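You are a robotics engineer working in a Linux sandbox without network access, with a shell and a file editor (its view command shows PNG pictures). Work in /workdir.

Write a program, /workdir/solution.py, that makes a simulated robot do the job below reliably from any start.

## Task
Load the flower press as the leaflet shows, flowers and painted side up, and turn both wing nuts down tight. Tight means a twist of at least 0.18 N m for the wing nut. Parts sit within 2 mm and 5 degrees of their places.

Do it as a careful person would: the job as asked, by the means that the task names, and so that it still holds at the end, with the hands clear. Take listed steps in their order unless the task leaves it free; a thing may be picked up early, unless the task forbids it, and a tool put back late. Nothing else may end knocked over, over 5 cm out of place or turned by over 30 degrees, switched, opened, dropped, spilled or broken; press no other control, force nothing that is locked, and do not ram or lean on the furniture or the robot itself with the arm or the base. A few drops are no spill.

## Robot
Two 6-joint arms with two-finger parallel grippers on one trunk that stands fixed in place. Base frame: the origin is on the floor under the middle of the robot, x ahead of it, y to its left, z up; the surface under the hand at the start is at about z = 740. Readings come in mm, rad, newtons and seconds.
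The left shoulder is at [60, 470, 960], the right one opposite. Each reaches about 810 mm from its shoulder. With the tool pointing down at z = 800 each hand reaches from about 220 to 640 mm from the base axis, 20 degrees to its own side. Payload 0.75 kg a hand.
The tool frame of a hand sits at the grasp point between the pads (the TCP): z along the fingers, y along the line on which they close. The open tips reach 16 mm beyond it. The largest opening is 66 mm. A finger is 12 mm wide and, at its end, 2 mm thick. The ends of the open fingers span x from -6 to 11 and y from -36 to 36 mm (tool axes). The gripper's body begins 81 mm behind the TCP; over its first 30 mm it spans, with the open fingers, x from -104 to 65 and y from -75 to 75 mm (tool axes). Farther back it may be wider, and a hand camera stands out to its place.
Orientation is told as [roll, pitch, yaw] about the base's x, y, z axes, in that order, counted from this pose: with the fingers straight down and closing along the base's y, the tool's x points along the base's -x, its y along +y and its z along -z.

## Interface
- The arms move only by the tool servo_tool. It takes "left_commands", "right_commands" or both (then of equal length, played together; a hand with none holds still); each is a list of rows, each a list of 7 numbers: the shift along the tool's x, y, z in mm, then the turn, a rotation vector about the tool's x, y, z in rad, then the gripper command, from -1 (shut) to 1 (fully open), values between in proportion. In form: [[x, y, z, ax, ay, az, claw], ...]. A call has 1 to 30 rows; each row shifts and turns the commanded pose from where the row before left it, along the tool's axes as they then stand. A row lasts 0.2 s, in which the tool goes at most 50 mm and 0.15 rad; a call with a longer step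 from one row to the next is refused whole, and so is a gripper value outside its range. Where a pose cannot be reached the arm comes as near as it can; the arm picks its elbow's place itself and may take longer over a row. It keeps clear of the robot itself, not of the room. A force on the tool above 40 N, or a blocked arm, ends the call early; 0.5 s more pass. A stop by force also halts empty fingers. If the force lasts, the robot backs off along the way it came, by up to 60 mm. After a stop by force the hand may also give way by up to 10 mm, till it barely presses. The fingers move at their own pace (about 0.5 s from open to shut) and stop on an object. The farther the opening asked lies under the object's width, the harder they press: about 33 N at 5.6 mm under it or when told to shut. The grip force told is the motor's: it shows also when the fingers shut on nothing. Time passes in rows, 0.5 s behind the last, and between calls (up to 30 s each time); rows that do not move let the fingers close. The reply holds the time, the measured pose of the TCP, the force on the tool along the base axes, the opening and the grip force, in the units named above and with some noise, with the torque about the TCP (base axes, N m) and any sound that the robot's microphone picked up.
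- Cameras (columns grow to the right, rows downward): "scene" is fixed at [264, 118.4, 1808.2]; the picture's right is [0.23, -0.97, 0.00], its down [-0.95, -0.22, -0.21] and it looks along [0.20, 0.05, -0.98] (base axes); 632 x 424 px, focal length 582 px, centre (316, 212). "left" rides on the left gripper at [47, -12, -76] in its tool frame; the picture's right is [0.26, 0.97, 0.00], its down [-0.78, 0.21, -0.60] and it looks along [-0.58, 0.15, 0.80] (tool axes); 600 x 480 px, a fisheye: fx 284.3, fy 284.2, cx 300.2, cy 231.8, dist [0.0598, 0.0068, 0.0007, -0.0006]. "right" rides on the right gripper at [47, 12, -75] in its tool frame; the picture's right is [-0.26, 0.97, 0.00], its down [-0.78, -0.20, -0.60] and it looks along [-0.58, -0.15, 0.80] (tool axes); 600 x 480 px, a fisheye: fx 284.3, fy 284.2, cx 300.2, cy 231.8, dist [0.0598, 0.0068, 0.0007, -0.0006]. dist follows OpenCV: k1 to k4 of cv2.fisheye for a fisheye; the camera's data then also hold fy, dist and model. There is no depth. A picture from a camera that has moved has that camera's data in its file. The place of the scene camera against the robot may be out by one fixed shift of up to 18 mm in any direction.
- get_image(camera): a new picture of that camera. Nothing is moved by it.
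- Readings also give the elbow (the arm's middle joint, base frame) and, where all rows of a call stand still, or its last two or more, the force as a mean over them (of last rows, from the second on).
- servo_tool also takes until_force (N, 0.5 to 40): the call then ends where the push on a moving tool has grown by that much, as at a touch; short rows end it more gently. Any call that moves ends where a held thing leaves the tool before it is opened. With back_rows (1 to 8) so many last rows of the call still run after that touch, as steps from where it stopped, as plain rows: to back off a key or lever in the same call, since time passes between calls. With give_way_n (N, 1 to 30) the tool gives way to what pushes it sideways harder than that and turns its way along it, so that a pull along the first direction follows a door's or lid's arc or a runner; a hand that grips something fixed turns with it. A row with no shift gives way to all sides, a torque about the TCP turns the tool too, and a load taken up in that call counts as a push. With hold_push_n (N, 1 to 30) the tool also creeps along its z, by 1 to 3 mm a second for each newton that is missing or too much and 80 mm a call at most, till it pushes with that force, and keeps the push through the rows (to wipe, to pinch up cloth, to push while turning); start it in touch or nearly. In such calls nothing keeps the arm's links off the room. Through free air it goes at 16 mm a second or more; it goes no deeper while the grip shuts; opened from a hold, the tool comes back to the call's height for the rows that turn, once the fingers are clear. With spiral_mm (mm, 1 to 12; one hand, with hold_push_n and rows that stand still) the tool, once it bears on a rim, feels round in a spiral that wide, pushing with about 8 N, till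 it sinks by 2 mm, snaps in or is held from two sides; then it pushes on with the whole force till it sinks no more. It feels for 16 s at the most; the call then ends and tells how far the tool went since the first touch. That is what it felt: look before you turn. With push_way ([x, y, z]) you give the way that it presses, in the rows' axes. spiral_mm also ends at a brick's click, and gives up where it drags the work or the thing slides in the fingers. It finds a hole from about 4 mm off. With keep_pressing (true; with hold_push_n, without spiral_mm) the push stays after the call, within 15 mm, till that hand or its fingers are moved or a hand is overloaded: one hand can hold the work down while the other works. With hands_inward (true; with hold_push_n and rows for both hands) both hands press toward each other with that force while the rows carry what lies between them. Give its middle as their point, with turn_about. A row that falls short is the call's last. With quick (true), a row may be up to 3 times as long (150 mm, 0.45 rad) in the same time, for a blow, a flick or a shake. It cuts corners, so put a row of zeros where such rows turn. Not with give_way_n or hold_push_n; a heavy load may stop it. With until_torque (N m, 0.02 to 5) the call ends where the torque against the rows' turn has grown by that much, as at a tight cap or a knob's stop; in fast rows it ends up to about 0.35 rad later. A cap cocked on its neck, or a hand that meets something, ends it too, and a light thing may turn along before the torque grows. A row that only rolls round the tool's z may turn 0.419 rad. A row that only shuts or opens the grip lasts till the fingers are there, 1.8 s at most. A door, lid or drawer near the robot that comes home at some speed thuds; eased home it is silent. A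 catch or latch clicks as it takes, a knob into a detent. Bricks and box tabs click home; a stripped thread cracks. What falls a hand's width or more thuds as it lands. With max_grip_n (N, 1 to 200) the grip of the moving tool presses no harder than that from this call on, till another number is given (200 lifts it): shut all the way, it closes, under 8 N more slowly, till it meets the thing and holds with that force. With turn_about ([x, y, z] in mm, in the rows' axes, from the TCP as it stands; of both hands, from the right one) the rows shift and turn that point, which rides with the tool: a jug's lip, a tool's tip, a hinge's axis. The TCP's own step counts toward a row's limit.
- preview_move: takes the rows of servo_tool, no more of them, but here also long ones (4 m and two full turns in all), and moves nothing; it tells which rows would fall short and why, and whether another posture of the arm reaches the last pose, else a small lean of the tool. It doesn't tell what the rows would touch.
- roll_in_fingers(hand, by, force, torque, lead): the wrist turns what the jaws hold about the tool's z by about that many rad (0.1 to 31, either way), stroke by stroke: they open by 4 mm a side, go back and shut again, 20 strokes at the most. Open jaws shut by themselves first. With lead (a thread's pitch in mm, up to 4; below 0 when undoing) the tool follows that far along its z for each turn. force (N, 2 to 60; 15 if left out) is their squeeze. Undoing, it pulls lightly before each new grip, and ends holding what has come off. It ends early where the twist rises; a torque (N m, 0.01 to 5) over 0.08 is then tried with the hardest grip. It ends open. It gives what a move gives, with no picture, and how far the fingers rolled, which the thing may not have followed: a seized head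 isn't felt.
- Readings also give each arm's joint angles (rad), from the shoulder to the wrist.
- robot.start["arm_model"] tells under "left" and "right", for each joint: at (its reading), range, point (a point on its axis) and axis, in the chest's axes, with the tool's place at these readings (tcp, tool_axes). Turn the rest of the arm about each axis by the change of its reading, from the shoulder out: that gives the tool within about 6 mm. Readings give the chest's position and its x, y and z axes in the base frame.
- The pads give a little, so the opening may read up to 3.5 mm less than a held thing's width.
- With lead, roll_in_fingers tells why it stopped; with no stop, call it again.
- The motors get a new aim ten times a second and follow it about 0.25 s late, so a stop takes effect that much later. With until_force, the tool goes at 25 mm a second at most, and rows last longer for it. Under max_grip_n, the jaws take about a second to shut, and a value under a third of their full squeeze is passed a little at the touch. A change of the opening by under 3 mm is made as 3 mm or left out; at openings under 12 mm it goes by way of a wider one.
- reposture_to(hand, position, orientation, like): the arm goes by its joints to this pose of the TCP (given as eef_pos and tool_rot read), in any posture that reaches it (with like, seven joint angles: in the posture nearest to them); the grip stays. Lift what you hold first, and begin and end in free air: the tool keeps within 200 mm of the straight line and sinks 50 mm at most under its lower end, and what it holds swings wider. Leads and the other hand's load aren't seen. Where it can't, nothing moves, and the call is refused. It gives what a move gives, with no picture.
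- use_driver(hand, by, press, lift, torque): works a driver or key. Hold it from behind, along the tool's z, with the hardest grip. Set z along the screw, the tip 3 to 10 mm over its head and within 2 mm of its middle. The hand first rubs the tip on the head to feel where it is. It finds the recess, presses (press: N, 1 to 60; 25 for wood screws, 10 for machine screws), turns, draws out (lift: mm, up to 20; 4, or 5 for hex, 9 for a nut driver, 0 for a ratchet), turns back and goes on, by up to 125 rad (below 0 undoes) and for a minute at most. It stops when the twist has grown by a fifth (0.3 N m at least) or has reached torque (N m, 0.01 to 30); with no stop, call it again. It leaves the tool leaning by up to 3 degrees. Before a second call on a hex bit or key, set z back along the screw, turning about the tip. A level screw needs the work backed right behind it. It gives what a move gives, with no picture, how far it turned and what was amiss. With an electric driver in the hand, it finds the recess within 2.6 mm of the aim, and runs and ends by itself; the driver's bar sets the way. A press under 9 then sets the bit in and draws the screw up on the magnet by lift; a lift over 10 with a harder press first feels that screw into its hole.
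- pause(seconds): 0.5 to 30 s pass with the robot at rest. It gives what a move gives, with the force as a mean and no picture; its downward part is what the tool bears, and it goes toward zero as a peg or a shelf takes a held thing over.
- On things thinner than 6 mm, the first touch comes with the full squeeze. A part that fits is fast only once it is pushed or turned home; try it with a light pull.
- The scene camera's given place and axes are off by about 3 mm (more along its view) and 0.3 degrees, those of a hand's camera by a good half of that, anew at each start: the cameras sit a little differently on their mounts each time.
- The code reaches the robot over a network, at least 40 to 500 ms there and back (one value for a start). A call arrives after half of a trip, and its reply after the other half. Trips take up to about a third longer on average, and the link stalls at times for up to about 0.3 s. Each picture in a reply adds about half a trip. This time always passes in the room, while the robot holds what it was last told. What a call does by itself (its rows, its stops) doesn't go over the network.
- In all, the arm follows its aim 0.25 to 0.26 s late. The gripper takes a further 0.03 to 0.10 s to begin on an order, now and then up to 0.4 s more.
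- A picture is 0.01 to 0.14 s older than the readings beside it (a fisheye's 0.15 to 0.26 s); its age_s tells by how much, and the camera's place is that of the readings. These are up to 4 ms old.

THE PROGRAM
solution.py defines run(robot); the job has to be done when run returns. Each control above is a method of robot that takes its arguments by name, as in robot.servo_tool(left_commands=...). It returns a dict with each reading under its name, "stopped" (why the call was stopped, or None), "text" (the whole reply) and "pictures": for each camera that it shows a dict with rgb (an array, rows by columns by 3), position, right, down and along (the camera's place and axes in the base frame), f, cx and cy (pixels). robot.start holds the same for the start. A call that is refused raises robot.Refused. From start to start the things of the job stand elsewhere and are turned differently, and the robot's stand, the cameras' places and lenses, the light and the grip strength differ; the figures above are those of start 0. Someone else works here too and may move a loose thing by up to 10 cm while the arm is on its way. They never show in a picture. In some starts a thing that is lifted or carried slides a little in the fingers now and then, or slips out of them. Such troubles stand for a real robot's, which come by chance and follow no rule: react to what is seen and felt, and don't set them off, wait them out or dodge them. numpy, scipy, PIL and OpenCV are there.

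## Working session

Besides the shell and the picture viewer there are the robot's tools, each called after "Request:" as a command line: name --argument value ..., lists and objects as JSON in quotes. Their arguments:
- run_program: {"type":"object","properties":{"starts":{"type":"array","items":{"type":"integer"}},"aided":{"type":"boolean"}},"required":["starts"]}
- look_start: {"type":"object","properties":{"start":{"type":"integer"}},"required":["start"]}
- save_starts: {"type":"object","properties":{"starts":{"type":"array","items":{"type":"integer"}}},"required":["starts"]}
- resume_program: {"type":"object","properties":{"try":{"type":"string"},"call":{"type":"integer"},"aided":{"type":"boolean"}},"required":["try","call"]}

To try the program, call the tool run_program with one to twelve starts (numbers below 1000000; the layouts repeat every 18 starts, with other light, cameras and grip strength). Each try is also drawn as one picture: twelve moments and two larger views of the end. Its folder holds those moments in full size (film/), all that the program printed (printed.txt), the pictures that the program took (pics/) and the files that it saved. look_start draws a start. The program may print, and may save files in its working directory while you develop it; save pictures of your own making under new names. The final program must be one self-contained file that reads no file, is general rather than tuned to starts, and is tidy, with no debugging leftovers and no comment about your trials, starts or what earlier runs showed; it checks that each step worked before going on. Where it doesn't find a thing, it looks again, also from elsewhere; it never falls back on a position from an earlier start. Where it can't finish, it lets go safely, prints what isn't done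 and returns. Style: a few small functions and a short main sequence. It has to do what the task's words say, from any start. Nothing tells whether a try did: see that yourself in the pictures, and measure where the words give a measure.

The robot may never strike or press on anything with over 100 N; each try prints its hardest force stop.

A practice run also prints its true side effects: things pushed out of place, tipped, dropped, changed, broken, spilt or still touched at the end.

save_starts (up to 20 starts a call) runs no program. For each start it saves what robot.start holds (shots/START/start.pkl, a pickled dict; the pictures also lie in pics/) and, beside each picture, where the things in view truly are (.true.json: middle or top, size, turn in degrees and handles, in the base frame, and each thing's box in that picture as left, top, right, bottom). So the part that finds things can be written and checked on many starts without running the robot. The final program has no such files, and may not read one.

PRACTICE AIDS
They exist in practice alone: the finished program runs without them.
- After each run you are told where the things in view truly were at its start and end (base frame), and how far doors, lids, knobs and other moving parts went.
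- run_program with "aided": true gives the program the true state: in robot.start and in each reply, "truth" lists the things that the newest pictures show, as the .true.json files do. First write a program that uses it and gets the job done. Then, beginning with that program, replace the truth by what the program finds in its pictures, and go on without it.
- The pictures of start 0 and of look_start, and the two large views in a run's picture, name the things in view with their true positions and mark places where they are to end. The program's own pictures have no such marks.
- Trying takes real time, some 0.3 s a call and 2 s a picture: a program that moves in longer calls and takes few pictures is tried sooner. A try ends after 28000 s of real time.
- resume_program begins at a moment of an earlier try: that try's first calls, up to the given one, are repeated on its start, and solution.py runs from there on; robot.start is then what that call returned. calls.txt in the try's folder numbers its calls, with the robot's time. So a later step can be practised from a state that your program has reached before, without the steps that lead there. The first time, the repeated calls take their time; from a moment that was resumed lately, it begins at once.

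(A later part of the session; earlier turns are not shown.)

```bash
cd /workdir && cat src/f_survey.py src/g_plan.py
```

```text
# ---------------------------------------------------------------- the survey

def hand(x, y, z, yaw=0., tilt=0.):
    """Tool pose; yaw is where its camera looks, and a negative tilt points the fingers that way too."""
    return flat(x, y, z, yaw) @ DOWN @ turn("y", tilt)


def bearing(arm, point):
    return np.arctan2(*(point[:2] - SHOULDER[arm.side][:2])[::-1])


class Job:
    """Both arms, and what is known of the table."""

    def __init__(self, robot):
        self.rig = Rig(robot)
        self.arms = [Arm(self.rig, "left"), Arm(self.rig, "right")]
        self.things, self.busy, self.table = [], list(self.arms), Table()
        self.site, self.layers, self.strokes = None, [], Counter()
        self.washers, self.nuts, self.snug, self.tight = set(), set(), set(), set()
        self.mishaps, self.dice = 0, np.random.default_rng(0)

    def use(self, arm):
        """Parks the other arm at its side of the table."""
        for other in self.busy:
            if other is not arm:
                rise(other, 880)
                other.move(hand(330, 470 * other.sign, 980))
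        self.busy = [arm]
        return arm

    def missing(self):
        """The kinds of the things that should lie on the table and are not listed."""
        kinds = ["base", *LAYERS[len(self.layers):], *["washer"] * (2 - len(self.washers)), *["nut"] * (2 - len(self.nuts))]
        return Counter(kinds) - Counter(thing.kind for thing in self.things)

    @property
    def press(self):
        return must(next(iter(self.all("base")), None), "the base")

    def stack(self):
        return sum(THICKNESS[kind] for kind in self.layers)

    def all(self, *kinds):
        return [thing for thing in self.things if thing.kind in kinds]


def aloft(arm, pose, height=CLEAR):
    """A pose raised to a height, and drawn toward the shoulder as far as that takes."""
    inward = flat(0, 0, 0, bearing(arm, pose[:3, 3]))[:3, 0] * -1
    for back in range(0, 200, 5):
        raised = shift(*back * inward + (0, 0, max(height - pose[2, 3], 0))) @ pose
        if arm.solve(raised)[2] > BEND + .25:
            break
    return raised


def rise(arm, height=CLEAR):
    if arm.pose()[2, 3] < height - 8:
        return arm.move(aloft(arm, arm.pose(), height), straight=True, pace=.6)


def travel(arm, goal, height=CLEAR):
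    """Goes to a pose over the top of all that is on the table."""
    stopped = rise(arm, height) or arm.move(aloft(arm, goal, height))
    if stopped or goal[2, 3] < height and arm.move(goal, straight=True, pace=.6) not in (None, "out of reach"):
        raise Trouble("the arm was stopped on its way")


SWEEPS = ([(420, y, -90, tilt) for y, tilt in ((120, -20), (110, 0), (210, 0), (330, 0), (460, 0), (590, 0), (700, 0))],
          [(x, y, 0, 0) for x, y in ((270, 560), (400, 560), (540, 500), (520, 260), (400, 140), (270, 120))],
          [(x, y, -70, tilt) for x, y, tilt in ((330, 60, -10), (330, 200, 0), (520, 180, -15), (560, 280, 0), (560, 400, 0), (500, 530, 0), (400, 660, 0))])


def sweep(job, arm, number):
    """Yields views of the arm's half of the table; each number gives other ones."""
    job.use(arm).grip(10)
    for x, y, yaw, tilt in SWEEPS[number]:
        travel(arm, hand(x, y * arm.sign, 1020, np.radians(yaw) * arm.sign, np.radians(tilt)))
        yield arm.look()


def circle(job, arm, point):
    """Yields near views of a point, with the hand turned and tilted in many ways."""
    job.use(arm)
    for yaw, tilt, distance in ((-1.5, 0, 110), (-.8, -.4, 130), (0, -.1, 110), (.8, .3, 140), (1.5, -.3, 110), (2.4, .5, 90)):
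        for back in np.linspace(0, .5, 11):
            aim = point + back * (SHOULDER[arm.side] - point) * (1, 1, 0)
            M = hand(*aim, bearing(arm, point) + arm.sign * yaw, tilt) @ shift(z=-distance)
            if arm.reaches(M):
                arm.move(M)
                yield arm.look()
                break


def look_at(job, arm, point, distance=90):
    """A view of a point from above, from as near as the arm gets, and from another side after each mishap."""
    poses = (hand(*point, bearing(arm, point) + yaw, tilt) @ shift(15, 0, -distance - back) for back in (0, 50, 100, 150)
             for tilt in (0, -.3, -.6, -.8) for yaw in np.roll((0, .6, -.6, 1.2, -1.2), job.mishaps))
    travel(job.use(arm), next((pose for pose in poses if arm.reaches(pose)), arm.pose()), TABLE + 130)
    return arm.look()


def look_again(arm):
    """A view of the same point with the camera on another side of the hand."""
    poses = (arm.pose() @ shift(-15) @ turn("z", roll) @ shift(15) for roll in (2.2, -2.2, 1.6, -1.6, 1, -1))
    arm.move(next(filter(arm.reaches, poses), arm.pose()))
    return arm.look()


def find_small(job, arm, point, kinds):
    """A wing nut or a washer, not listed and not on a bolt, about a point 10 mm above its ground; None if there is none."""
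    job.use(arm).grip(66)
    view = look_at(job, arm, point)
    guesses = [guess for _, spot in metal_spots(view, point[2] - 10) for kind in kinds
               if norm(spot - point) < 40 and not any(thing.covers(spot) for thing in job.all(*STANCES))
               for guess in small_guesses(view, spot, kind)
               if all(norm((guess.spot() - place(press.pose, (bolt, 0, 0)))[:2]) > 7 for press in job.all("base") for bolt in BOLTS)]
    thing = confirm_small(look_again(arm), guesses) if guesses else None
    note("small", np.array(point), sorted((round(float(g.matched), 2) for g in guesses), reverse=True)[:3], thing and (thing.kind, thing.pose[:3, 3], thing.pose[2, 2].round(2)))
    thing and record("fit", thing.kind, thing.pose)
    return thing


def look_for_small(job, views, likely):
    """Goes near some likely places and then the patches of metal on the table until all washers and wing nuts are listed."""
    spots = sorted((spot for view in views for spot in metal_spots(view)), key=lambda spot: max(spot[1][0] - 600, 0) - spot[0])
    visited = []
    for spot in likely + [spot for _, spot in spots]:
        kinds = [kind for kind in STANCES if kind in job.missing()]
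        if (kinds and len(visited) < 16 and all(norm(spot - other) > 20 for other in visited)
                and not any(thing.covers(spot, 3) for thing in job.things if spot[2] < TABLE + 20)):
            visited.append(spot)
            job.things += filter(None, [find_small(job, job.arms[int(spot[1] < 0)], spot, kinds)])


def measure_press(job, view):
    """Measures the press by its outline; it may have turned about the part of it that is under the hand."""
    press = job.press
    near = shift(np.clip(place(inv(press.pose), view.pose[:3, 3])[0], *BOLTS))
    guesses = [press.pose @ near @ turn("z", yaw) @ inv(near) for yaw in (0, -.02, .02, -.05, .05, -.1, .1, -.15, .15, -.2, .2)]
    pose, _, matched = seek(view, guesses, press.outline, (5, 5, .3 if press.stack else 1.5, .003, .003, .05), 9, radii=(5, 3, 2, 2))
    note("press", untwist(inv(press.pose) @ pose) * (1, 1, 1, 1e3, 1e3, 1e3), round(matched, 2))
    record("fit", job.stack(), pose)
    if matched < .42:
        raise Trouble("the press is not where it was")
    press.pose = standing(pose)
    return pose


def look_at_press(job, arm):
    return measure_press(job, look_at(job, arm, job.press.pose[:3, 3] + (0, 0, job.stack())))


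def seat(job, view, bolt):
    """Where the top of a washer around a bolt would be, as a view shows the press."""
    return measure_press(job, view) @ shift(bolt, 0, STACK + 2)


def sides(job, bolt):
    """The arm on a bolt's side, and the other one."""
    return job.arms[::np.sign(bolt)]


def review_bolts(job):
    """Corrects the lists of the washers and wing nuts that are on the bolts; gives places on the board where more may lie."""
    for bolt in set(BOLTS) - job.snug:
        arm = job.use(sides(job, bolt)[0])
        arm.grip(66)
        view = look_at(job, arm, place(job.press.pose, (bolt, 0, STACK)), 70)
        top = seat(job, view, bolt)
        job.nuts.discard(bolt)
        if nut_on(view, top)[1] > SHOWN:
            job.nuts.add(bolt)
            job.washers.add(bolt)
        elif (shown := washer_on(view, top)[1]) > .5:
            job.washers.add(bolt)
        elif shown < .35 and not job.strokes[bolt]:
            job.washers.discard(bolt)
    return list(place(job.press.pose, [(x, 0, STACK + 10) for x in (-60, 60, 0)]))


def list_plates(job, plates):
    """Lists the press and the best matched of some plates, each once, as far as their kinds are missing."""
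    for plate in sorted(plates, key=lambda plate: (plate.kind != "base", -plate.matched)):
        if (plate.kind in job.missing() and plate.pose[0, 3] < 775
                and all(norm((plate.pose - other.pose)[:2, 3]) > 25 for other in job.all(plate.kind, "base"))):
            job.things.append(plate)


def take_stock(job, fresh=()):
    """Lists the things on the table and maps it, looking from more places while some are missing."""
    known = [thing.spot() for thing in job.all(*STANCES)]
    views, plates, job.things = [], [], []
    for number in range(len(SWEEPS)):
        if number or not fresh:
            fresh = [view for arm in job.arms for view in sweep(job, arm, number)]
        views += fresh
        for view in fresh:
            plates += find_press(view, job.stack()) + [plate for plate in find_plates(view) if plate.kind != "base"]
        job.things = job.all(*STANCES)
        list_plates(job, plates)
        look_for_small(job, views, known + (review_bolts(job) if job.stack() == STACK and job.all("base") else []))
        note("groups", dict(job.missing()), [(t.kind, round(float(t.matched), 2), *t.pose[:3, 3].round().tolist()) for t in job.things])
        if not job.missing():
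            break
    job.table = Table(views)


def study(arm, view):
    """Keeps a view's plates for calibrate, and gives them."""
    plates = [plate for plate in find_plates(view) if plate.kind in RESTING]
    for plate in plates:
        arm.remember(view, plate)
    return plates


def survey(job):
    """Calibrates both arms on the plates and lists the things on the table."""
    views, plates = [], []
    for arm in job.arms:
        for view in sweep(job, arm, 0):
            views.append((arm, view))
            plates += study(arm, view)
        near = [plate.pose[:3, 3] for plate in plates if plate.kind != "base" and (plate.pose[1, 3] - 80) * arm.sign > 0]
        if not near:
            raise Trouble(f"the {arm.side} hand's camera shows no plate")
        for view in circle(job, arm, np.mean(near, 0)):
            study(arm, view)
        calibrate([arm])
    middle = min(plates, key=lambda plate: abs(plate.pose[1, 3]) + plate.pose[0, 3]).pose[:3, 3]
    for arm in job.arms[::-1]:
        views.append((arm, look_at(job, arm, middle, 140)))
        study(*views[-1])
    calibrate(job.arms)
    take_stock(job, [arm.posed(view) for arm, view in views])


# ---------------------------------------------------------------- planning

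class Table:
    """A map of where the table is bare."""

    def __init__(self, views=()):
        self.points = grid(400, 800, CELL) + (550, 0, TABLE + 5)
        self.bare = self.points[..., 0] < 230
        for view in views:
            tint, _, seen = view.colours(np.eye(4), self.points)
            near = norm(self.points - view.pose[:3, 3], axis=2) < 2 * (view.pose[2, 3] - TABLE)
            self.bare |= seen & near & (norm(tint, axis=2) < .17)

    def cells(self, points):
        return (points[..., :2] - self.points[0, 0, :2]) / CELL

    def heights(self, things, gone=()):
        """Height of the top of whatever stands on each cell."""
        heights = np.where(self.bare, TABLE, TABLE + 19).astype(np.float32)
        for thing in [*gone, *(thing for thing in things if thing not in gone)]:
            corners = place(thing.pose, BOUNDS[thing.kind])
            outline = cv2.convexHull(np.round(self.cells(corners)).astype(np.int32))
            cv2.fillConvexPoly(heights, outline, TABLE if thing in gone else corners[:, 2].max())
        return heights

    def under(self, heights, points):
        return sample(heights, self.cells(points)[None])[0]


def block(half_x, half_y, low, high):
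    return np.array([(*corner, z) for corner in box(half_x, half_y) for z in (low, high)])


BOUNDS = {kind: block(87, 29, -thickness, 0) for kind, thickness in THICKNESS.items()}
BOUNDS.update(base=block(89, 31, -14, BOLT_LENGTH), washer=block(9, 9, -2, 0), nut=block(9, 19, -2, 19))
BODY = np.array([(x, y, z) for xs, half, z in (((-22, 0, 22), 78, -70), ((40, 58), 22, -68), ((66,), 22, -80), ((-104, -90, -75, -60), 35, -86))
                 for x in xs for y in np.linspace(-half, half, half // 7 + 1)])


def fingers(opening):
    return np.array([(x, side * (opening / 2 + y), z) for z, (left, right), thick in
                     ((16, (-2.5, 7.5), 2), (8, (-5, 10), 5), (0, (-8, 12), 7), (-20, (-16, 16), 14), (-55, (-32, 32), 24))
                     for x in np.linspace(left, right, 3) for y in (0, thick) for side in (1, -1)])


class Grasp:
    """A way to hold a thing: the tool's pose in the thing's frame, the width held, and how little it is liked."""

    def __init__(self, point, width, cost, yaw=0, tilt=0, lean=0):
        yaw, tilt, lean = np.radians([yaw, tilt, lean])
        self.pose = flat(*point, yaw) @ DOWN @ turn("y", tilt) @ turn("x", lean) @ shift(*-PINCH)
        self.width, self.opening, self.cost = width, min(width + 12, 66), cost
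        self.fingers = fingers(self.opening)

    def fits(self, width):
        return -4 < width - self.width < 2


def grasps(thing):
    if thing.kind == "base" and thing.stack < STACK:
        return [Grasp((bolt, 0, max(thing.stack + 13, 30)), 6, (tilt / 25) ** 2, yaw, -tilt)
                for bolt in BOLTS for yaw in range(0, 360, 15) for tilt in (0, 15, 30, 42, 52)]
    if thing.kind == "washer":
        scope = 90 if thing.pose[2, 3] < thing.ground + 3.5 else 30
        return [Grasp((0, 0, 0), 18, (tilt / 15) ** 2 + 3 * abs(yaw) / scope, flip + yaw, -tilt)
                for flip in (0, 180) for yaw in range(-scope, scope + 1, 15) for tilt in (0, 10, 20, 30, 40, -20, -40)]
    if thing.kind == "nut":
        return ([Grasp((0, 0, 12), 33, 0, flip, tilt) for flip in (0, 180) for tilt in range(-160, 161, 5)]
                + [Grasp((0, 0, 6), 11, 4, yaw, 0, lean) for lean in (90, -90) for yaw in range(0, 360, 5)])
    z = thing.stack - min(THICKNESS[thing.kind] / 2, 4)
    return [Grasp((-end * x, 0, z), 54, cost + (tilt / 15) ** 2 + abs(lean) / 2, 90 - 90 * end, -tilt, lean)
            for x, cost in ((28, 0), (14, .5), (60, 1)) for end in (1, -1) for tilt in (0, 10, 20, 28, 36, 44) for lean in (0, 8, -8)]


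def strain(job, arm, pose, grasp, heights):
    """How awkward a pose of the hand is; infinite where it is out of reach or its body meets something."""
    body, tips = place(pose, BODY), place(pose, grasp.fingers)
    if tips[:, 2].min() < TABLE or np.any(body[:, 2] < np.maximum(job.table.under(heights, body) + 6, TABLE + 13)) or not arm.reaches(pose):
        return np.inf
    q, tops = arm.solve(pose), np.minimum(job.table.under(heights, tips), RESTING["base"] + max(job.stack(), 6))
    return (.03 * np.maximum(tops - tips[:, 2], 0).sum() + max(abs(q[5]) - 2, 0) * 3 + max(BEND + .8 - q[2], 0) * 2
            + 1 - abs(pose[2, 2]) + 2 * sum(norm(q - barred) < .3 for barred in arm.barred))


def swings_clear(arm, thing, grasp, goal):
    """Whether a load stays off the robot's body and above the things on the table on its way to a goal."""
    start, end = (arm.solve(aloft(arm, pose @ grasp.pose)) for pose in (thing.pose, goal))
    way = np.vstack([place(arm.tool(q) @ inv(grasp.pose), BOUNDS[thing.kind]) for q in np.linspace(start, end, 9)])
    return way[:, 0].min() > min(TRUNK, way[:8, 0].min() - 5) and way[:, 2].min() > TABLE + 45


def plan(job, things, goals, choices=grasps):
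    """The best arm, thing, grasp and goal; goals gives pairs of a cost and a pose for a thing. Mishaps vary the choice."""
    best, least = None, np.inf
    for thing in things:
        heights, picks = job.table.heights(job.things, [thing]), []
        for grasp in choices(thing):
            lift = max(thing.ground + 1.5 - place(thing.pose @ grasp.pose, grasp.fingers)[:, 2].min(), 0)
            grasp.pose = inv(thing.pose) @ shift(z=lift) @ thing.pose @ grasp.pose
            cost = grasp.cost + .2 * lift - 5 * (thing.ground > TABLE + 20) + job.mishaps * job.dice.random() / 2
            picks += [(cost + strain(job, arm, thing.pose @ grasp.pose, grasp, heights), arm, grasp) for arm in job.arms if lift < 7]
        ends = sorted(goals(thing), key=lambda end: end[0])
        for cost, arm, grasp in sorted(picks, key=lambda pick: pick[0]):
            for extra, goal in ends:
                if cost + extra >= least - .05:
                    break
                total = cost + extra + strain(job, arm, goal @ grasp.pose, grasp, heights)
                if thing.kind == "washer":  # it goes on best with the fingers closing across the arm's plane
                    total += abs(arm.solve(goal @ grasp.pose)[5] - .4 * arm.sign)
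                if total < least and swings_clear(arm, thing, grasp, goal):
                    best, least = (arm, thing, grasp, goal), total
    note("plan", best and (best[0].side, best[1].kind, best[1].pose[:3, 3].round(), best[2].cost, round(least, 1), best[3][:3, 3].round()))
    return best


def room(job, gone, more=()):
    """A function that tells how far points of the table are from anything that stands on it."""
    bare = job.table.heights([*job.things, *more], gone) <= TABLE
    distance = cv2.distanceTransform(cv2.medianBlur(bare.astype(np.uint8), 3), cv2.DIST_L2, 5) * CELL
    return lambda points: job.table.under(distance, np.array(points))


def end_hold(arm, press):
    """A pose in which an arm holds the loaded press by the end on its side, leaning outward; None if there is none."""
    end = np.sign(press[1, 0]) * arm.sign
    poses = (press @ Grasp((75 * end, 0, STACK - 3), 54, 0, 90 + 90 * end, -tilt).pose for tilt in (45, 49, 42))
    return next((pose for pose in poses if arm.reaches(pose)), None)


def workable(job, press):
    """Whether each arm reaches the bolt on its side and can hold its end of the press."""
    bolts = place(press, [(bolt, 0, 0) for bolt in BOLTS])
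    return all(norm((bolts - SHOULDER[arm.side])[:, :2], axis=1).min() < 565 and end_hold(arm, press) is not None for arm in job.arms)


def work_places(job, gone, away=0):
    """Poses for the base, so many mm away or more, with their costs: on bare table, near both arms and with room to drift."""
    distance, places = room(job, gone), []
    for yaw in (0, -.1, .1, -.2, .2, -.3, .3, -.4, .4):
        options = []
        for x, y in product(range(257, 400, 4), range(-90, 91, 15)):
            pose = flat(x, y, RESTING["base"], np.pi / 2 + yaw)
            gap = distance(place(pose, grid(85, 27, 9).reshape(-1, 3))).min()
            if gap > 4 and norm((pose - job.press.pose)[:2, 3]) >= away and workable(job, shift(-2) @ pose):
                far = np.array([norm((place(pose, (bolt, 0, 0)) - shoulder)[:2]) for bolt in BOLTS for shoulder in SHOULDER.values()])
                tight = sum(not workable(job, shift(-drift) @ pose) for drift in (6, 10, 14))
                options.append((max(35 - gap, 0) / 8 + 10 / gap + np.maximum(far - 590, 0).sum() / 20 + tight / 2
                                + abs(x - 277) / 100 + abs(y) / 100 + 2 * abs(yaw), pose))
        places += sorted(options, key=lambda option: option[0])[:2]
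    return sorted(places, key=lambda option: option[0])


def nut_places(job, nut, upright, arms):
    """Poses on bare table, out of the press's way and near one of some arms, in which a nut may be put down."""
    distance = room(job, [nut], [Thing("base", job.site)])
    spots = grid(90, 345, 15).reshape(-1, 3) + (370, 0, TABLE)
    far = np.min([norm((spots - SHOULDER[arm.side])[:, :2], axis=1) for arm in arms], 0)
    costs = np.maximum(90 - distance(spots), 0) / 15 + norm(spots - nut.pose[:3, 3], axis=1) / 400 + np.maximum(far - 480, 0) / 40
    chosen = []
    for i in np.argsort(costs):
        if len(chosen) < 8 and far[i] < 575 and distance(spots[i:i + 1]) > 30 and all(norm(spots[i] - spots[j]) > 70 for j in chosen):
            chosen.append(i)
    if upright:
        stances = [(lean ** 2 * 12, shift(z=7 * abs(np.sin(lean))) @ turn("y", lean)) for lean in (0, -.2, .2, -.4, .4, -.55, .55)]
    else:
        stances = [(0, shift(-9, 0, 7) @ turn("y", np.pi / 2))]
    return [(costs[i] + cost, flat(*spots[i], yaw) @ stance) for i in chosen for yaw in np.radians(np.arange(0, 360, 45)) for cost, stance in stances]
```

```bash
cd /workdir && cat src/h_skills.py
```

```text
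# ---------------------------------------------------------------- handling things

DIP = np.eye(6)[1]


def refit(view, thing):
    """Measures a thing anew, near where it is thought to lie."""
    if thing.kind in THICKNESS:
        pose, _, matched = seek(view, [thing.pose], thing.outline, (10, 10, 3, .04, .04, .1), 8, radii=(10, 6, 3, 2, 2))
    else:
        rolls = (0, -.34, .34) if thing.kind == "nut" else (0,)
        pose, _, matched = seek(view, [thing.pose @ turn("z", roll) for roll in rolls], thing.outline, (3, 3, .5, .02, .02, .1), 6)
    note("refit", thing.kind, untwist(inv(thing.pose) @ pose) * (1, 1, 1, 1e3, 1e3, 1e3), round(matched, 2))
    record("fit", thing.stack or thing.kind, pose)
    if matched < (.32 if thing.kind in STANCES else FAIR[thing.kind]):
        raise Trouble(f"the {thing.kind} is not where it was")
    thing.pose = unrolled(pose) if thing.kind == "nut" else pose


def in_hand(arm):
    """Measures how the load sits in the fingers, in which it may have tipped; tells whether it was seen well."""
    view, load, pinch = arm.look(), arm.load, arm.pose() @ shift(*PINCH)
    tilts = np.arange(-4, 5) * (.15 if load.kind == "nut" else .03) if load.kind != "washer" else (0,)
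    guesses = [pinch @ turn("y", tilt) @ shift(*-PINCH) @ arm.held @ turn("z", roll)
               for tilt in tilts for roll in ((0, -.3, .3) if load.kind == "nut" else (0,))]
    if load.kind in THICKNESS:
        pose, _, matched = seek(view, guesses, load.outline, (2, 2, 2, .15, .15, .05), 5, pinch, radii=(8, 5, 3, 2, 2))
    else:
        pose, _, matched = seek(view, guesses, load.outline, (2, 1, .4, .02, .1, .02), 4, pinch)
        record("fit", load.kind, pose)
        pose = pose @ turn("z", -heading(inv(arm.pose() @ arm.held) @ pose))
    note("in hand", load.kind, untwist(inv(pinch) @ pose @ inv(arm.held) @ shift(*PINCH)) * (1, 1, 1, 1e3, 1e3, 1e3), round(matched, 2), arm.read("width"), (inv(arm.pose()) @ pose)[:3, 3])
    load.kind in THICKNESS and record("fit", load.kind, pose)
    if not arm.holds() or load.kind in THICKNESS and matched < FAIR[load.kind]:
        raise Trouble(f"the {load.kind} is not in the fingers")
    if matched > FAIR[load.kind]:
        arm.held = inv(arm.pose()) @ pose
    return matched > FAIR[load.kind]


def take(job, arm, thing, grasp):
    """Shuts the fingers on a thing, measuring it on the way; for a low thing their tips rest on its ground."""
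    job.use(arm).grip(grasp.opening)
    travel(arm, aloft(arm, thing.pose @ grasp.pose @ shift(z=-55), 0))
    for back, within in ((18, 3), (0, 1.2)):
        refit(arm.look(), thing)
        if arm.settle(thing.pose @ grasp.pose @ shift(z=-back), within, straight=True, pace=.4):
            raise Trouble(f"the hand was stopped on its way to the {thing.kind}")
    if thing.kind in STANCES and place(thing.pose @ grasp.pose, grasp.fingers)[:, 2].min() < thing.ground + 3:
        arm.move(shift(z=-3) @ thing.pose @ grasp.pose, straight=True, pace=.1, touching=True)
    arm.held = inv(arm.pose()) @ thing.pose
    note("at grasp", untwist(inv(thing.pose @ grasp.pose) @ arm.pose()) * (1, 1, 1, 1e3, 1e3, 1e3))
    arm.grip(0, FORCE[thing.kind])
    arm.grasp = grasp
    if not grasp.fits(arm.read("width")):
        note("width", arm.read("width"))
        raise Trouble(f"the fingers missed the {thing.kind}")


def pick(job, arm, thing, grasp):
    take(job, arm, thing, grasp)
    arm.load = thing
    if rise(arm, arm.pose()[2, 3] + 30):
        raise Trouble(f"the {thing.kind} did not come up")
    in_hand(arm)


def release(arm):
    """Opens the fingers and draws them back."""
    arm.grip(arm.grasp.opening)
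    arm.load = None
    arm.move(aloft(arm, arm.pose() @ shift(z=-50), 0), straight=True, pace=.5)


def set_down(arm, goal):
    thing = arm.load
    travel(arm, shift(z=25) @ goal @ inv(arm.held))
    in_hand(arm)
    arm.settle(shift(z=5) @ goal @ inv(arm.held), 2, straight=True, pace=.4)
    arm.move(shift(z=-.5) @ goal @ inv(arm.held), straight=True, pace=.15, touching=True)
    note("set down", untwist(inv(goal) @ arm.pose() @ arm.held) * (1, 1, 1, 1e3, 1e3, 1e3))
    release(arm)
    thing.pose = goal


def carry(job, arm, thing, grasp, goal):
    """Moves a thing to another place on the table."""
    pick(job, arm, thing, grasp)
    job.table.bare |= job.table.heights([], [thing]) <= TABLE
    set_down(arm, goal)
    thing.ground = TABLE


def move_nut(job, arm, nut, grasp, goal):
    carry(job, arm, nut, grasp, goal)
    job.things.remove(nut)
    found = find_small(job, arm, nut.spot(), ["nut"])
    job.things.append(nut)
    if not found:
        raise Trouble("the wing nut is not where it was put")
    nut.pose = found.pose


def bolts_near(view, press, stack, bolts, span):
    """Seeks some bolts within span mm of where a pose of the press has them; gives a better pose and how well they show."""
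    pair = len(bolts) == 2
    for reach, yaws, tries in ((span, np.arange(-3, 4) * .006, 1), (1.5, (-.004, 0, .004), 4)):
        guesses = [press @ turn("z", yaw) for yaw in yaws] if pair else [press]
        press, _, matched = seek(view, guesses, bolts_outline(stack, bolts), (.5, .5, .1, .001, .001, .008 if pair else .001), reach, judge=outer_edge, tries=tries)
    return press, matched


def measure_bolts(job, view, bolts):
    """The pose of the press, measured finely by some of its bolts; a washer around one guides the search."""
    rough = measure_press(job, view)
    if bolts[0] in job.washers:
        below = shift(-bolts[0], 0, -STACK - 2)
        washer, matched = washer_on(view, rough @ inv(below))
        fits = [(fit(view, washer @ below, bolts_outline(STACK, bolts), (.25, .25, .01, 1e-4, 1e-4, 1e-4), (2, 2, 2))[0], matched)]
    else:
        fits = [bolts_near(view, rough, job.stack(), bolts, span) for span in (8, 2.5)]
    pose, matched = max(((pose, matched - norm((pose - rough)[:2, 3]) / 35) for pose, matched in fits), key=lambda found: found[1])
    note("bolts", untwist(inv(rough) @ pose) * (1, 1, 1, 1e3, 1e3, 1e3), round(matched, 2))
    record("fit", job.stack(), pose)
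    if matched < .33:
        raise Trouble("the bolts do not show as they should")
    job.press.pose = standing(pose)
    return pose


def line_up(arm, goal, holes):
    """Stops just above a pose, such that a dip of the shoulder alone takes the holes to their places."""
    targets = place(goal, holes)

    def miss(q):
        a, b = (place(arm.tool(q + dip * DIP), holes) for dip in (0, .01))
        return (a + (b - a) * (targets - a)[:, 2:] / (b - a)[:, 2:] - targets)[:, :2].ravel()

    arm.settle(arm.tool(arm.solve(goal) - .01 * DIP), 1.5, pace=.3)
    for attempt in range(20):
        q = arm.joints()
        error = miss(q)
        if abs(error).max() < .25 + .025 * attempt:
            break
        slopes = np.stack([miss(q + 1e-4 * e) - error for e in np.eye(6)[3:]], 1) / 1e-4
        q[3:] -= np.linalg.lstsq(slopes, error, rcond=.05)[0]
        arm.move(arm.tool(q))
    note("lined up", attempt, error, (place(arm.pose(), holes) - targets)[:, 2])


def thread_on(arm, goal, holes):
    """Lowers the load's holes over the bolts' tips, which they meet at goal; tells whether they may have gone on.

    A nut takes the thread after too short a way to tell, and must then not be drawn back: it is checked after its first turn.
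    """
    line_up(arm, goal @ inv(arm.held), place(arm.held, holes))
    q, level, pinched = arm.joints(), arm.solve(goal @ inv(arm.held))[1], place(inv(arm.held), PINCH)
    for dip in (.015, .026, .036):
        q[1] = level + dip
        arm.move(arm.tool(q), pace=.04, touching=True)
        in_hand(arm)
        sunk = (place(goal, holes) - place(arm.pose() @ arm.held, holes))[:, 2]
        note("SUNK", arm.load.kind, sunk, dip, arm.read("contact_force"))
        if sunk.min() > {"nut": 1, "washer": 3.5}.get(arm.load.kind, 2.5):
            return True
        if arm.load.kind in THICKNESS and norm(place(inv(arm.held), PINCH) - pinched) > 2.5:
            break
    return arm.load.kind == "nut"


def fit_on(job, arm, thing, grasp, goal, bolts):
    """Fetches a part and threads it on bolts. The hand measures them from where it brings the part; first, if that hides them."""
    depth = THICKNESS.get(thing.kind, 2 * (thing.kind == "washer"))
    on_tips = inv(job.press.pose) @ goal
    on_tips[2, 3] = BOLT_LENGTH - .5 + depth
    if thing.kind in THICKNESS:
        job.use(arm).grip(66)
        travel(arm, shift(z=6) @ job.press.pose @ on_tips @ grasp.pose)
        goal = measure_bolts(job, arm.look(), bolts) @ on_tips
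        pick(job, arm, thing, grasp)
    else:
        pick(job, arm, thing, grasp)
        travel(arm, aloft(arm, job.press.pose @ on_tips @ inv(arm.held) @ shift(z=-45), 0))
        goal = measure_bolts(job, arm.look(), bolts) @ on_tips
    seen = thing.kind == "washer" and in_hand(arm)  # lower down, the bolt behind it blurs its outline
    travel(arm, shift(z=12) @ goal @ inv(arm.held))
    if not (seen or in_hand(arm)) or not thread_on(arm, goal, [(bolt - np.mean(bolts), 0, -depth) for bolt in bolts]):
        raise Trouble(f"the {thing.kind} did not go onto the press")


def slide_down(job, arm, top):
    """Lowers the load along the bolts until its top is at a height above the base, and lets it go."""
    depth = (arm.pose() @ arm.held)[2, 3] - RESTING["base"] - top
    arm.move(shift(z=-depth) @ arm.pose(), straight=True, pace=.2, touching=True)
    if arm.load.kind in THICKNESS and arm.holds():
        in_hand(arm)
    job.things.remove(arm.load)
    release(arm)


def tamp(arm, over):
    """Pushes a washer that hangs on its bolt down with the fingertips; over is a pose of the hand with the bolt between them."""
    goal = shift(z=RESTING["base"] + STACK + 6 - place(over, PINCH)[2]) @ over
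    arm.grip(11)
    arm.settle(shift(z=22) @ goal, straight=True, pace=.4)
    arm.move(goal, straight=True, pace=.15, touching=True)
    release(arm)


def steady(job, arm):
    """Holds the painted board by its end."""
    look_at_press(job, arm)
    goal = must(end_hold(arm, job.press.pose), "hold of the press")
    arm.grip(66)
    travel(arm, goal @ shift(z=-25))
    if arm.settle(goal, 1.5, straight=True, pace=.4) or abs(arm.grip(0) - 54) > 3:
        raise Trouble("the fingers missed the board")
    arm.send([arm.aim + HOLD * DIP] * 2)


def stroke(arm, step):
    """Pushes the wings round with the fingers' edges. Tells how far the nut turned against a load, and whether it then stood fast:
    the twist rose well beyond that at which it still turned, or so high that a finger slipped."""
    arm.grip(18)
    aim, careful, limit, torque, strained, fast = arm.aim + .008 * DIP, 0, TIGHT, 0, 0, False
    while not fast and arm.aim[5] < (2.5 if careful > 0 else 2.1):
        angle, borne = arm.joints()[5], torque
        stopped = arm.roll(aim, arm.aim[5] + .02 if careful > 0 else min(arm.aim[5] + 15 * step, 2.2), step, until_torque=.17)
        turned, torque = arm.joints()[5] - angle, arm.read("torque")[2]
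        (stopped or torque > .25) and status(arm, "roll")
        careful = 6 if stopped or torque > .3 else careful - 1
        strained += turned * (min(borne, torque) > .3)
        if turned > .016:
            limit = np.clip(torque + .3, TIGHT, TIGHT + .4)
        fast = torque >= limit or not stopped and turned > .045 and borne > max(.48, torque + .2)
    arm.roll(aim, arm.joints()[5] - .3, .1)
    arm.grip(48)
    arm.roll(aim - .008 * DIP, -1.7, .4)
    return strained, fast
```

```bash
cd /workdir && cat src/i_steps.py src/j_main.py exp/dbg.py exp/drop.py exp/all.py
```

```text
# ---------------------------------------------------------------- the steps of the job

def stand_nuts(job):
    """Stands the wing nuts that can be reached on their hubs, out of the press's way; a far one is first drawn nearer."""
    for nut in [nut for nut in job.all("nut") for _ in range(4)]:
        if nut.pose[2, 2] < .7 or Thing("base", job.site).covers(nut.pose[:3, 3], 15):
            chosen = (plan(job, [nut], lambda nut: nut_places(job, nut, True, job.arms))
                      or plan(job, [nut], lambda nut: nut_places(job, nut, False, job.arms)))
            if chosen:
                move_nut(job, *chosen)


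def clear_site(job):
    """Chooses where the press is to be loaded, and gets the wing nuts ready beside it."""
    job.site = must(next(iter(work_places(job, [*job.all("nut"), job.press])), None), "the base to a bare place")[1]
    stand_nuts(job)


def bring_base(job):
    """Carries the base by a bolt, in two goes if need be, to where both hands reach it well, and calibrates both arms on it."""
    base, places = job.press, work_places(job, [job.press])
    for _ in range(2):
        goals = [(cost + (1 - flip * pose[:3, 0] @ base.pose[:3, 0]) / 2, pose @ turn("z", np.arccos(flip)))
                 for cost, pose in places for flip in (1, -1)]
        arm, _, grasp, goal = must(plan(job, [base], lambda base: goals), "the base")
        carry(job, arm, base, grasp, goal)
        measure_press(job, look_at(job, arm, goal[:3, 3], 130))
        job.site = standing(goal)
        if any(np.allclose(pose, job.site) for cost, pose in places if cost < places[0][0] + .6):
            break
    for arm in sorted(job.arms, key=lambda other: other is not arm):
        arm.sightings = [sighting for sighting in arm.sightings if sighting[0] != "base"]
        study(arm, look_at(job, arm, base.pose[:3, 3], 130))
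    calibrate(job.arms)


def slide_back(job):
    """Slides the press back to its place, if it has been dragged or moved to where a hand cannot work on it."""
    if norm((job.press.pose - job.site)[:2, 3]) > 25 or len(job.nuts) == 2 and not workable(job, shift(-1) @ job.press.pose):
        arm, press, grasp, goal = must(plan(job, [job.press], lambda press: [(0, job.site)]), "the press")
        take(job, arm, press, grasp)
        arm.settle(goal @ inv(arm.held), 2, straight=True, pace=.3)
        press.pose = standing(arm.pose() @ arm.held)
        release(arm)
        look_at_press(job, arm)


def recover(job):
    """Looks over the table anew; slides the loaded press aside if a washer or a wing nut may lie hidden or wedged against it."""
    take_stock(job)
    wedged = any(thing.ground == TABLE and job.press.covers(thing.spot(), 25) for thing in job.all(*STANCES))
    if job.stack() == STACK and (job.missing() or wedged and job.mishaps > 1):
        for _, job.site in work_places(job, [job.press], 35)[:1]:
            slide_back(job)
            take_stock(job)


def add_layer(job, kind):
    top = job.stack() + THICKNESS[kind] + (2 if kind == "board" else 5)
    goals = [(0, job.press.pose @ flat(0, 0, top, flip)) for flip in (0, np.pi)]
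    arm, *chosen = must(plan(job, job.all(kind), lambda plate: goals), f"the {kind}")
    fit_on(job, arm, *chosen, BOLTS)
    slide_down(job, arm, top)
    job.layers.append(kind)
    job.press.stack = job.stack()
    measure_press(job, arm.look())


def add_washer(job, bolt):
    goals = [(0, job.press.pose @ flat(bolt, 0, STACK + 7, yaw)) for yaw in np.radians(np.arange(0, 360, 15))]
    arm, *chosen = must(plan(job, job.all("washer"), lambda washer: goals), "a washer")
    fit_on(job, arm, *chosen, [bolt])
    over = arm.pose()
    slide_down(job, arm, STACK + 4)
    for least in (.7, .65, .5):
        view = arm.look()
        if washer_on(view, seat(job, view, bolt))[1] > least:
            return job.washers.add(bolt)
        tamp(arm, over)
    raise Trouble("the washer does not lie around its bolt")


def nut_to_bolt(job, bolt):
    """A plan to bring a standing wing nut to a bolt with the hand upright."""
    holds = [Grasp((PINCH[0] * side, 0, 12), 33, 0, 90 + 90 * side) for side in (1, -1)]
    goals = [(0, job.press.pose @ flat(bolt, 0, BOLT_LENGTH, yaw)) for yaw in np.radians(np.arange(0, 360, 30))]
    return plan(job, [nut for nut in job.all("nut") if nut.pose[2, 2] > .7], lambda nut: goals, lambda nut: holds)


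def start_nut(job, bolt):
    """Sets a wing nut on a bolt and turns it on, held by its wings' tips and pressed down."""
    stand_nuts(job)
    if not nut_to_bolt(job, bolt):
        move_nut(job, *must(plan(job, job.all("nut"), lambda nut: nut_places(job, nut, True, sides(job, bolt)[:1])), "a wing nut"))
    arm, nut, grasp, goal = must(nut_to_bolt(job, bolt), "a wing nut")
    fit_on(job, arm, nut, grasp, goal @ turn("z", arm.solve(goal @ grasp.pose)[5] + 2.4), [bolt])
    q = arm.joints()
    arm.roll(q + sag(q) + .025 * DIP, 2.5, .1)
    status(arm, "started")
    arm.send([arm.joints() + sag(arm.joints())] * 2)
    note("FOOT", (inv(job.press.pose) @ arm.pose() @ arm.held)[:3, 3], truth(arm))
    job.things.remove(nut)
    job.nuts.add(bolt)
    job.strokes[bolt] = 0
    release(arm)
    view = arm.look()
    if nut_on(view, seat(job, view, bolt))[1] < SHOWN:
        raise Trouble("the wing nut is not on its bolt")
    note("truth", truth(arm))
    look_at_press(job, arm)


def straddle(job, arm, bolt, nut):
    """Finds a wing nut near where it was and sets the open fingers on both sides of its hub; gives its pose."""
    view, height = arm.look(), max(STROKES - job.strokes[bolt], 0) / 2
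    sights = (nut_on(view, shift(*nut[:2, 3], RESTING["base"] + STACK + 1), [z], 8) for z in (height, 0))
    nut = next((pose for pose, shown in sights if shown > SHOWN), None)
    note("truth", truth(arm))
    if nut is None:
        raise Trouble("the wing nut does not show on its bolt")
    across = (hand(*nut[:2, 3], RESTING["base"] + STACK + 21 + max(height, 3), heading(nut) + quarter) for quarter in (-np.pi / 2, np.pi / 2))
    if arm.settle(min(across, key=lambda pose: abs(arm.solve(pose)[5] + 1.1)), 1.5, straight=True, pace=.6):
        raise Trouble("the hand was stopped on its way to the wing nut")
    return nut


def tighten(job, bolt):
    """Turns a wing nut down until it has stood fast twice, while the other hand keeps the press from turning along.

    A nut that went on turning against a load is only snug, as the stack is still giving way: it gets a second go after the other.
    """
    arm, other = sides(job, bolt)
    steady(job, other)
    job.busy = [arm, other]
    over = place(job.press.pose, (bolt, 0, STACK + 52))
    arm.grip(48)
    travel(arm, hand(*over, bearing(arm, over) + 1.7))
    nut, again, strained, stops = seat(job, arm.look(), bolt), bolt in job.snug, 0, 0
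    for _ in range(STROKES + 8):
        nut = straddle(job, arm, bolt, nut)
        job.strokes[bolt] += 1
        down = job.strokes[bolt] > STROKES - 3
        turned, fast = stroke(arm, .04 if down else .14)
        strained, stops = strained + turned, stops + fast
        note("STROKE", job.strokes[bolt], round(turned, 2), fast)
        if fast and down:
            job.snug.add(bolt)
            if stops >= 2:
                if again or strained < .6 and not job.mishaps:
                    job.tight.add(bolt)
                note("TIGHT" if bolt in job.tight else "SNUG", "after", job.strokes[bolt])
                let_go(job)
                return look_at_press(job, arm)
        elif fast and stops >= 2:
            raise Trouble("the wing nut stuck before it was down")
    if bolt in job.snug:
        raise Trouble("the wing nut does not stay tight")
    take_nut_off(job, arm, bolt)


def take_nut_off(job, arm, bolt):
    """Puts a wing nut that turns without taking the thread back on the table."""
    let_go(job)
    view = arm.look()
    job.things.append(Thing("nut", nut_on(view, seat(job, view, bolt))[0], ground=RESTING["base"] + STACK))
    job.nuts.remove(bolt)
    stand_nuts(job)


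def let_go(job):
    """Puts back what a hand still holds, and lifts the hands clear."""
    for arm in job.busy:
        with suppress(Trouble):
            if arm.holds():
                set_down(arm, arm.load.pose)
        arm.grip(66 if arm.load else min(arm.read("width") + 12, 66))
        arm.load = None
        rise(arm)


def steps_left(job):
    """The leaflet's steps that are still to do, in their order: words, function and argument."""
    return ([(f"lay on the {kind}", add_layer, kind) for kind in LAYERS[len(job.layers):]]
            + [(words, step, bolt) for words, step, done in (("put on a washer", add_washer, job.washers),
                                                             ("start a wing nut", start_nut, job.nuts),
                                                             ("turn a wing nut down", tighten, job.snug),
                                                             ("tighten a wing nut", tighten, job.tight))
               for bolt in BOLTS if bolt not in done])


def next_step(job):
    for _, step, argument in steps_left(job)[:1]:
        note("STEP", step.__name__, argument, "t", job.rig.reply["time"], "call", job.rig.calls)
        slide_back(job)
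        step(job, argument)


def attempt(job, step):
    """Does a step; where it goes wrong, frees the hands, looks over the table anew and tries again."""
    for job.mishaps in range(8):
        step is next_step or note("STEP", step.__name__, "- t", job.rig.reply["time"], "call", job.rig.calls)
        save(job)
        try:
            if job.mishaps and step is not survey:
                recover(job)
            step(job)
            return True
        except (Trouble, job.rig.robot.Refused, ValueError, cv2.error) as why:
            note(__import__("traceback").format_exc()) if not isinstance(why, Trouble) else 0
            note("TROUBLE", why)
            print(f"Trouble: {why}.")
            let_go(job)
    return False


def main(robot):
    job = Job(robot)
    if all(attempt(job, step) for step in (survey, clear_site, bring_base)):
        for _ in range(24):
            if not steps_left(job) or not attempt(job, next_step):
                break
    job.use(None)
    left = [words for words, _, _ in steps_left(job)]
    note("END", job.rig.reply["time"], left)
    print("Not done: " + "; ".join(left) + "." if left else "The press is loaded and both wing nuts are tight.")


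import pickle
def record(*a):
    if a[0] == "pic": a = a[:3] + ({**a[3], "rgb": cv2.imencode(".png", a[3]["rgb"])[1]},) + a[4:]
    with open("log.pks", "ab") as f: pickle.dump(a, f)
def note(*a):
    record("note", " ".join(map(str, a)))
    with open("notes.txt", "a") as f: print(*a, file=f)
def save(job):
    state = dict(things=[(t.kind, t.pose, None, 0, 0, t.ground) for t in job.things], tight=set(job.tight), snug=set(job.snug), nuts=set(job.nuts), washers=set(job.washers), strokes=dict(job.strokes), bare=job.table.bare, layers=list(job.layers),
                 site=getattr(job, "site", None), busy=[a.side for a in job.busy], arms=[(a.errors, a.aim, a.claw, a.sightings) for a in job.arms])
    pickle.dump(state, open(f"state_{job.arms[0].rig.calls}.pkl", "wb"))
def restore(job, path):
    state = pickle.load(open(path, "rb"))
    job.things = [Thing(*t) for t in state["things"]]
    job.washers, job.strokes = set(state["washers"]), Counter(state["strokes"])
    job.nuts, job.snug = set(state.get("nuts", state["strokes"])), set(state.get("snug", state["tight"]))
    job.table.bare, job.layers, job.site = state["bare"], state["layers"], state["site"]
    job.tight = set(state["tight"])
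    for t in job.all("base"): t.stack, t.pose = job.stack(), standing(t.pose)
    job.busy = [a for a in job.arms if a.side in state["busy"]]
    for a, (errors, aim, claw, sightings) in zip(job.arms, state["arms"]):
        a.adjust(errors); a.aim, a.claw, a.sightings = aim, claw, sightings
class Counting:
    def __init__(self, robot, rig): self.robot, self.rig, self.start = robot, rig, robot.start
    def __getattr__(self, name):
        if name == "Refused": return self.robot.Refused
        def call(**arguments):
            self.rig.calls += 1
            reply = getattr(self.robot, name)(**arguments)
            if name == "get_image": record("truth", reply.get("truth"), self.rig.calls, reply.get("time"))
            return reply
        return call
_init = Rig.__init__
def _counting(self, robot): self.calls = 0; _init(self, Counting(robot, self))
Rig.__init__ = _counting
np.set_printoptions(precision=2, suppress=True, linewidth=200)
def run(robot):
    import traceback
    try: body(robot)
    except Exception: note(traceback.format_exc()); print("EXCEPTION, see notes")
def status(arm, tag):
    r = arm.rig.reply
    lag = (arm.aim - arm.joints() - sag(arm.joints())) * 1e3
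    note("  ", tag, "t", r["time"], "lag", lag[[1, 5]].round(), "q5", arm.joints()[5].round(2), "Tz", arm.read("torque")[2], "w", arm.read("width"), arm.read("grip_force"),
         (r["stopped"] or "")[:70], [t for t in r["text"].split("\n") if not t.startswith(("time", "left", "right", "chest", "stopped"))] or "")
def truth(arm):
    return [(t["centre"], t["yaw"]) for t in arm.rig.reply.get("truth", []) if "nut" in t["name"] and t["centre"][2] > 780 or "base" in t["name"]]


def end_hold_low(arm, press):
    end = np.sign(press[1, 0]) * arm.sign
    poses = (press @ Grasp((75 * end, 0, -4), 54, 0, 90 + 90 * end, -tilt).pose for tilt in (42, 45, 38))
    return next((pose for pose in poses if arm.reaches(pose)), None)

def straddle2(job, arm, nut, height, near):
    view = arm.look()
    nut, shown = max((nut_on(view, shift(*nut[:2, 3], RESTING["base"] + STACK + 1), [z], 8) for z in (height, height + 2, height - 2)), key=lambda f: f[1])
    note("truth", truth(arm))
    across = (hand(*nut[:2, 3], RESTING["base"] + STACK + 21 + max(height, min(3, height + 3)), heading(nut) + quarter) for quarter in (-np.pi / 2, np.pi / 2))
    arm.settle(min(across, key=lambda pose: abs(arm.solve(pose)[5] - near)), 1.5, straight=True, pace=.6)
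    return nut

def unstroke(arm):
    if arm.joints()[5] < -.6:
        arm.roll(arm.aim, arm.aim[5] + np.pi, .4)
    start = arm.joints()[5]
    arm.grip(18)
    aim = arm.aim + .008 * DIP
    arm.roll(aim, start - .6, .14)
    for _ in range(80):
        arm.roll(aim, arm.aim[5] - .01, .04)
        status(arm, "undo")
        if arm.read("torque")[2] < -1.0: break
    arm.roll(aim, arm.joints()[5] + .4, .1)
    arm.grip(48)
    arm.roll(aim - .008 * DIP, -1.7, .4)

def bare(robot):
    job = Job(robot)
    if not all(attempt(job, step) for step in (survey, clear_site, bring_base)): return
    bolt = -70
    note("STEP start_nut -70"); save(job)
    if not attempt(job, lambda job: job.nuts or start_nut(job, bolt)): return
    note("STEP tighten -70"); save(job)
    arm, other = sides(job, bolt)
    look_at_press(job, other)
    goal = end_hold_low(other, job.press.pose)
    other.grip(66); travel(other, goal @ shift(z=-25)); other.settle(goal, 1.5, straight=True, pace=.4)
    note("holder", other.grip(0)); other.send([other.aim + .015 * DIP] * 2)
    job.busy = [arm, other]
    over = place(job.press.pose, (bolt, 0, STACK + 52))
    arm.grip(48)
    travel(arm, hand(*over, bearing(arm, over) + 1.7))
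    nut, stops, n = job.press.pose @ shift(bolt, 0, STACK + 2), 0, 0
    while n < 30 and stops < 2:
        nut = straddle2(job, arm, nut, (STROKES - n + stops) / 2, -1.1)
        n += 1
        turned, fast = stroke(arm, .04 if n > 9 else .14)
        stops += fast
        note("STROKE", n, round(turned, 2), fast)
    h = (STROKES - n + 1) / 2
    for _ in range(2 if stops else 0):
        nut = straddle2(job, arm, nut, h, -1.1)
        note("UNDO")
        unstroke(arm)
        for _ in range(2):
            nut = straddle2(job, arm, nut, h, -1.1)
            note("STROKE again", stroke(arm, .04))
    nut = straddle2(job, arm, nut, h, -1.1)
    let_go(job)
    job.use(None)


STATE = {}
_fit_on = fit_on
def fit_on(job, arm, thing, grasp, goal, bolts):
    if (thing.kind, bolts[0]) in STATE["drops"]:
        STATE["drops"].remove((thing.kind, bolts[0]))
        pick(job, arm, thing, grasp)
        rise(arm)
        a, b = arm.joints(), arm.solve(aloft(arm, goal @ grasp.pose))
        far = norm((arm.tool(a) - arm.tool(b))[:2, 3])
        t = 1 - min(STATE["dice"].uniform(10, 75) / far, 1)
        arm.move(arm.tool(a + t * (b - a)))
        note("DROP", thing.kind, (arm.pose() @ arm.held)[:3, 3])
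        arm.grip(66)
        raise Trouble("dropped on purpose")
    _fit_on(job, arm, thing, grasp, goal, bolts)

class Enough(Exception): pass
_take_stock = take_stock
def take_stock(job, *a):
    if job.rig.calls > 1450: raise Enough()
    _take_stock(job, *a)

def body(robot):
    if any(norm(np.subtract(robot.start["left_eef_pos"], key)) < 1 for key in [[353.9, 223.5, 983.1], [271.8, 103.4, 1074.1], [339.7, 245.2, 1084.3]]):
        return bare(robot)
    dice = STATE["dice"] = np.random.default_rng(int(abs(robot.start["left_eef_pos"][0] * 10 + robot.start["right_eef_pos"][1] * 1000)))
    STATE["drops"] = [(kind, int(dice.choice(BOLTS))) for kind in ("washer", "nut")]
    job = Job(robot)
    with suppress(Enough):
        if all(attempt(job, step) for step in (survey, clear_site, bring_base)):
            for _ in range(24):
                if len(job.nuts) == 2 or not attempt(job, next_step):
                    break
    left = [words for words, _, _ in steps_left(job)]
    note("END", job.rig.reply["time"], left)
    job.use(None)
    print("Not done: " + "; ".join(left) + ".")


body = main
```

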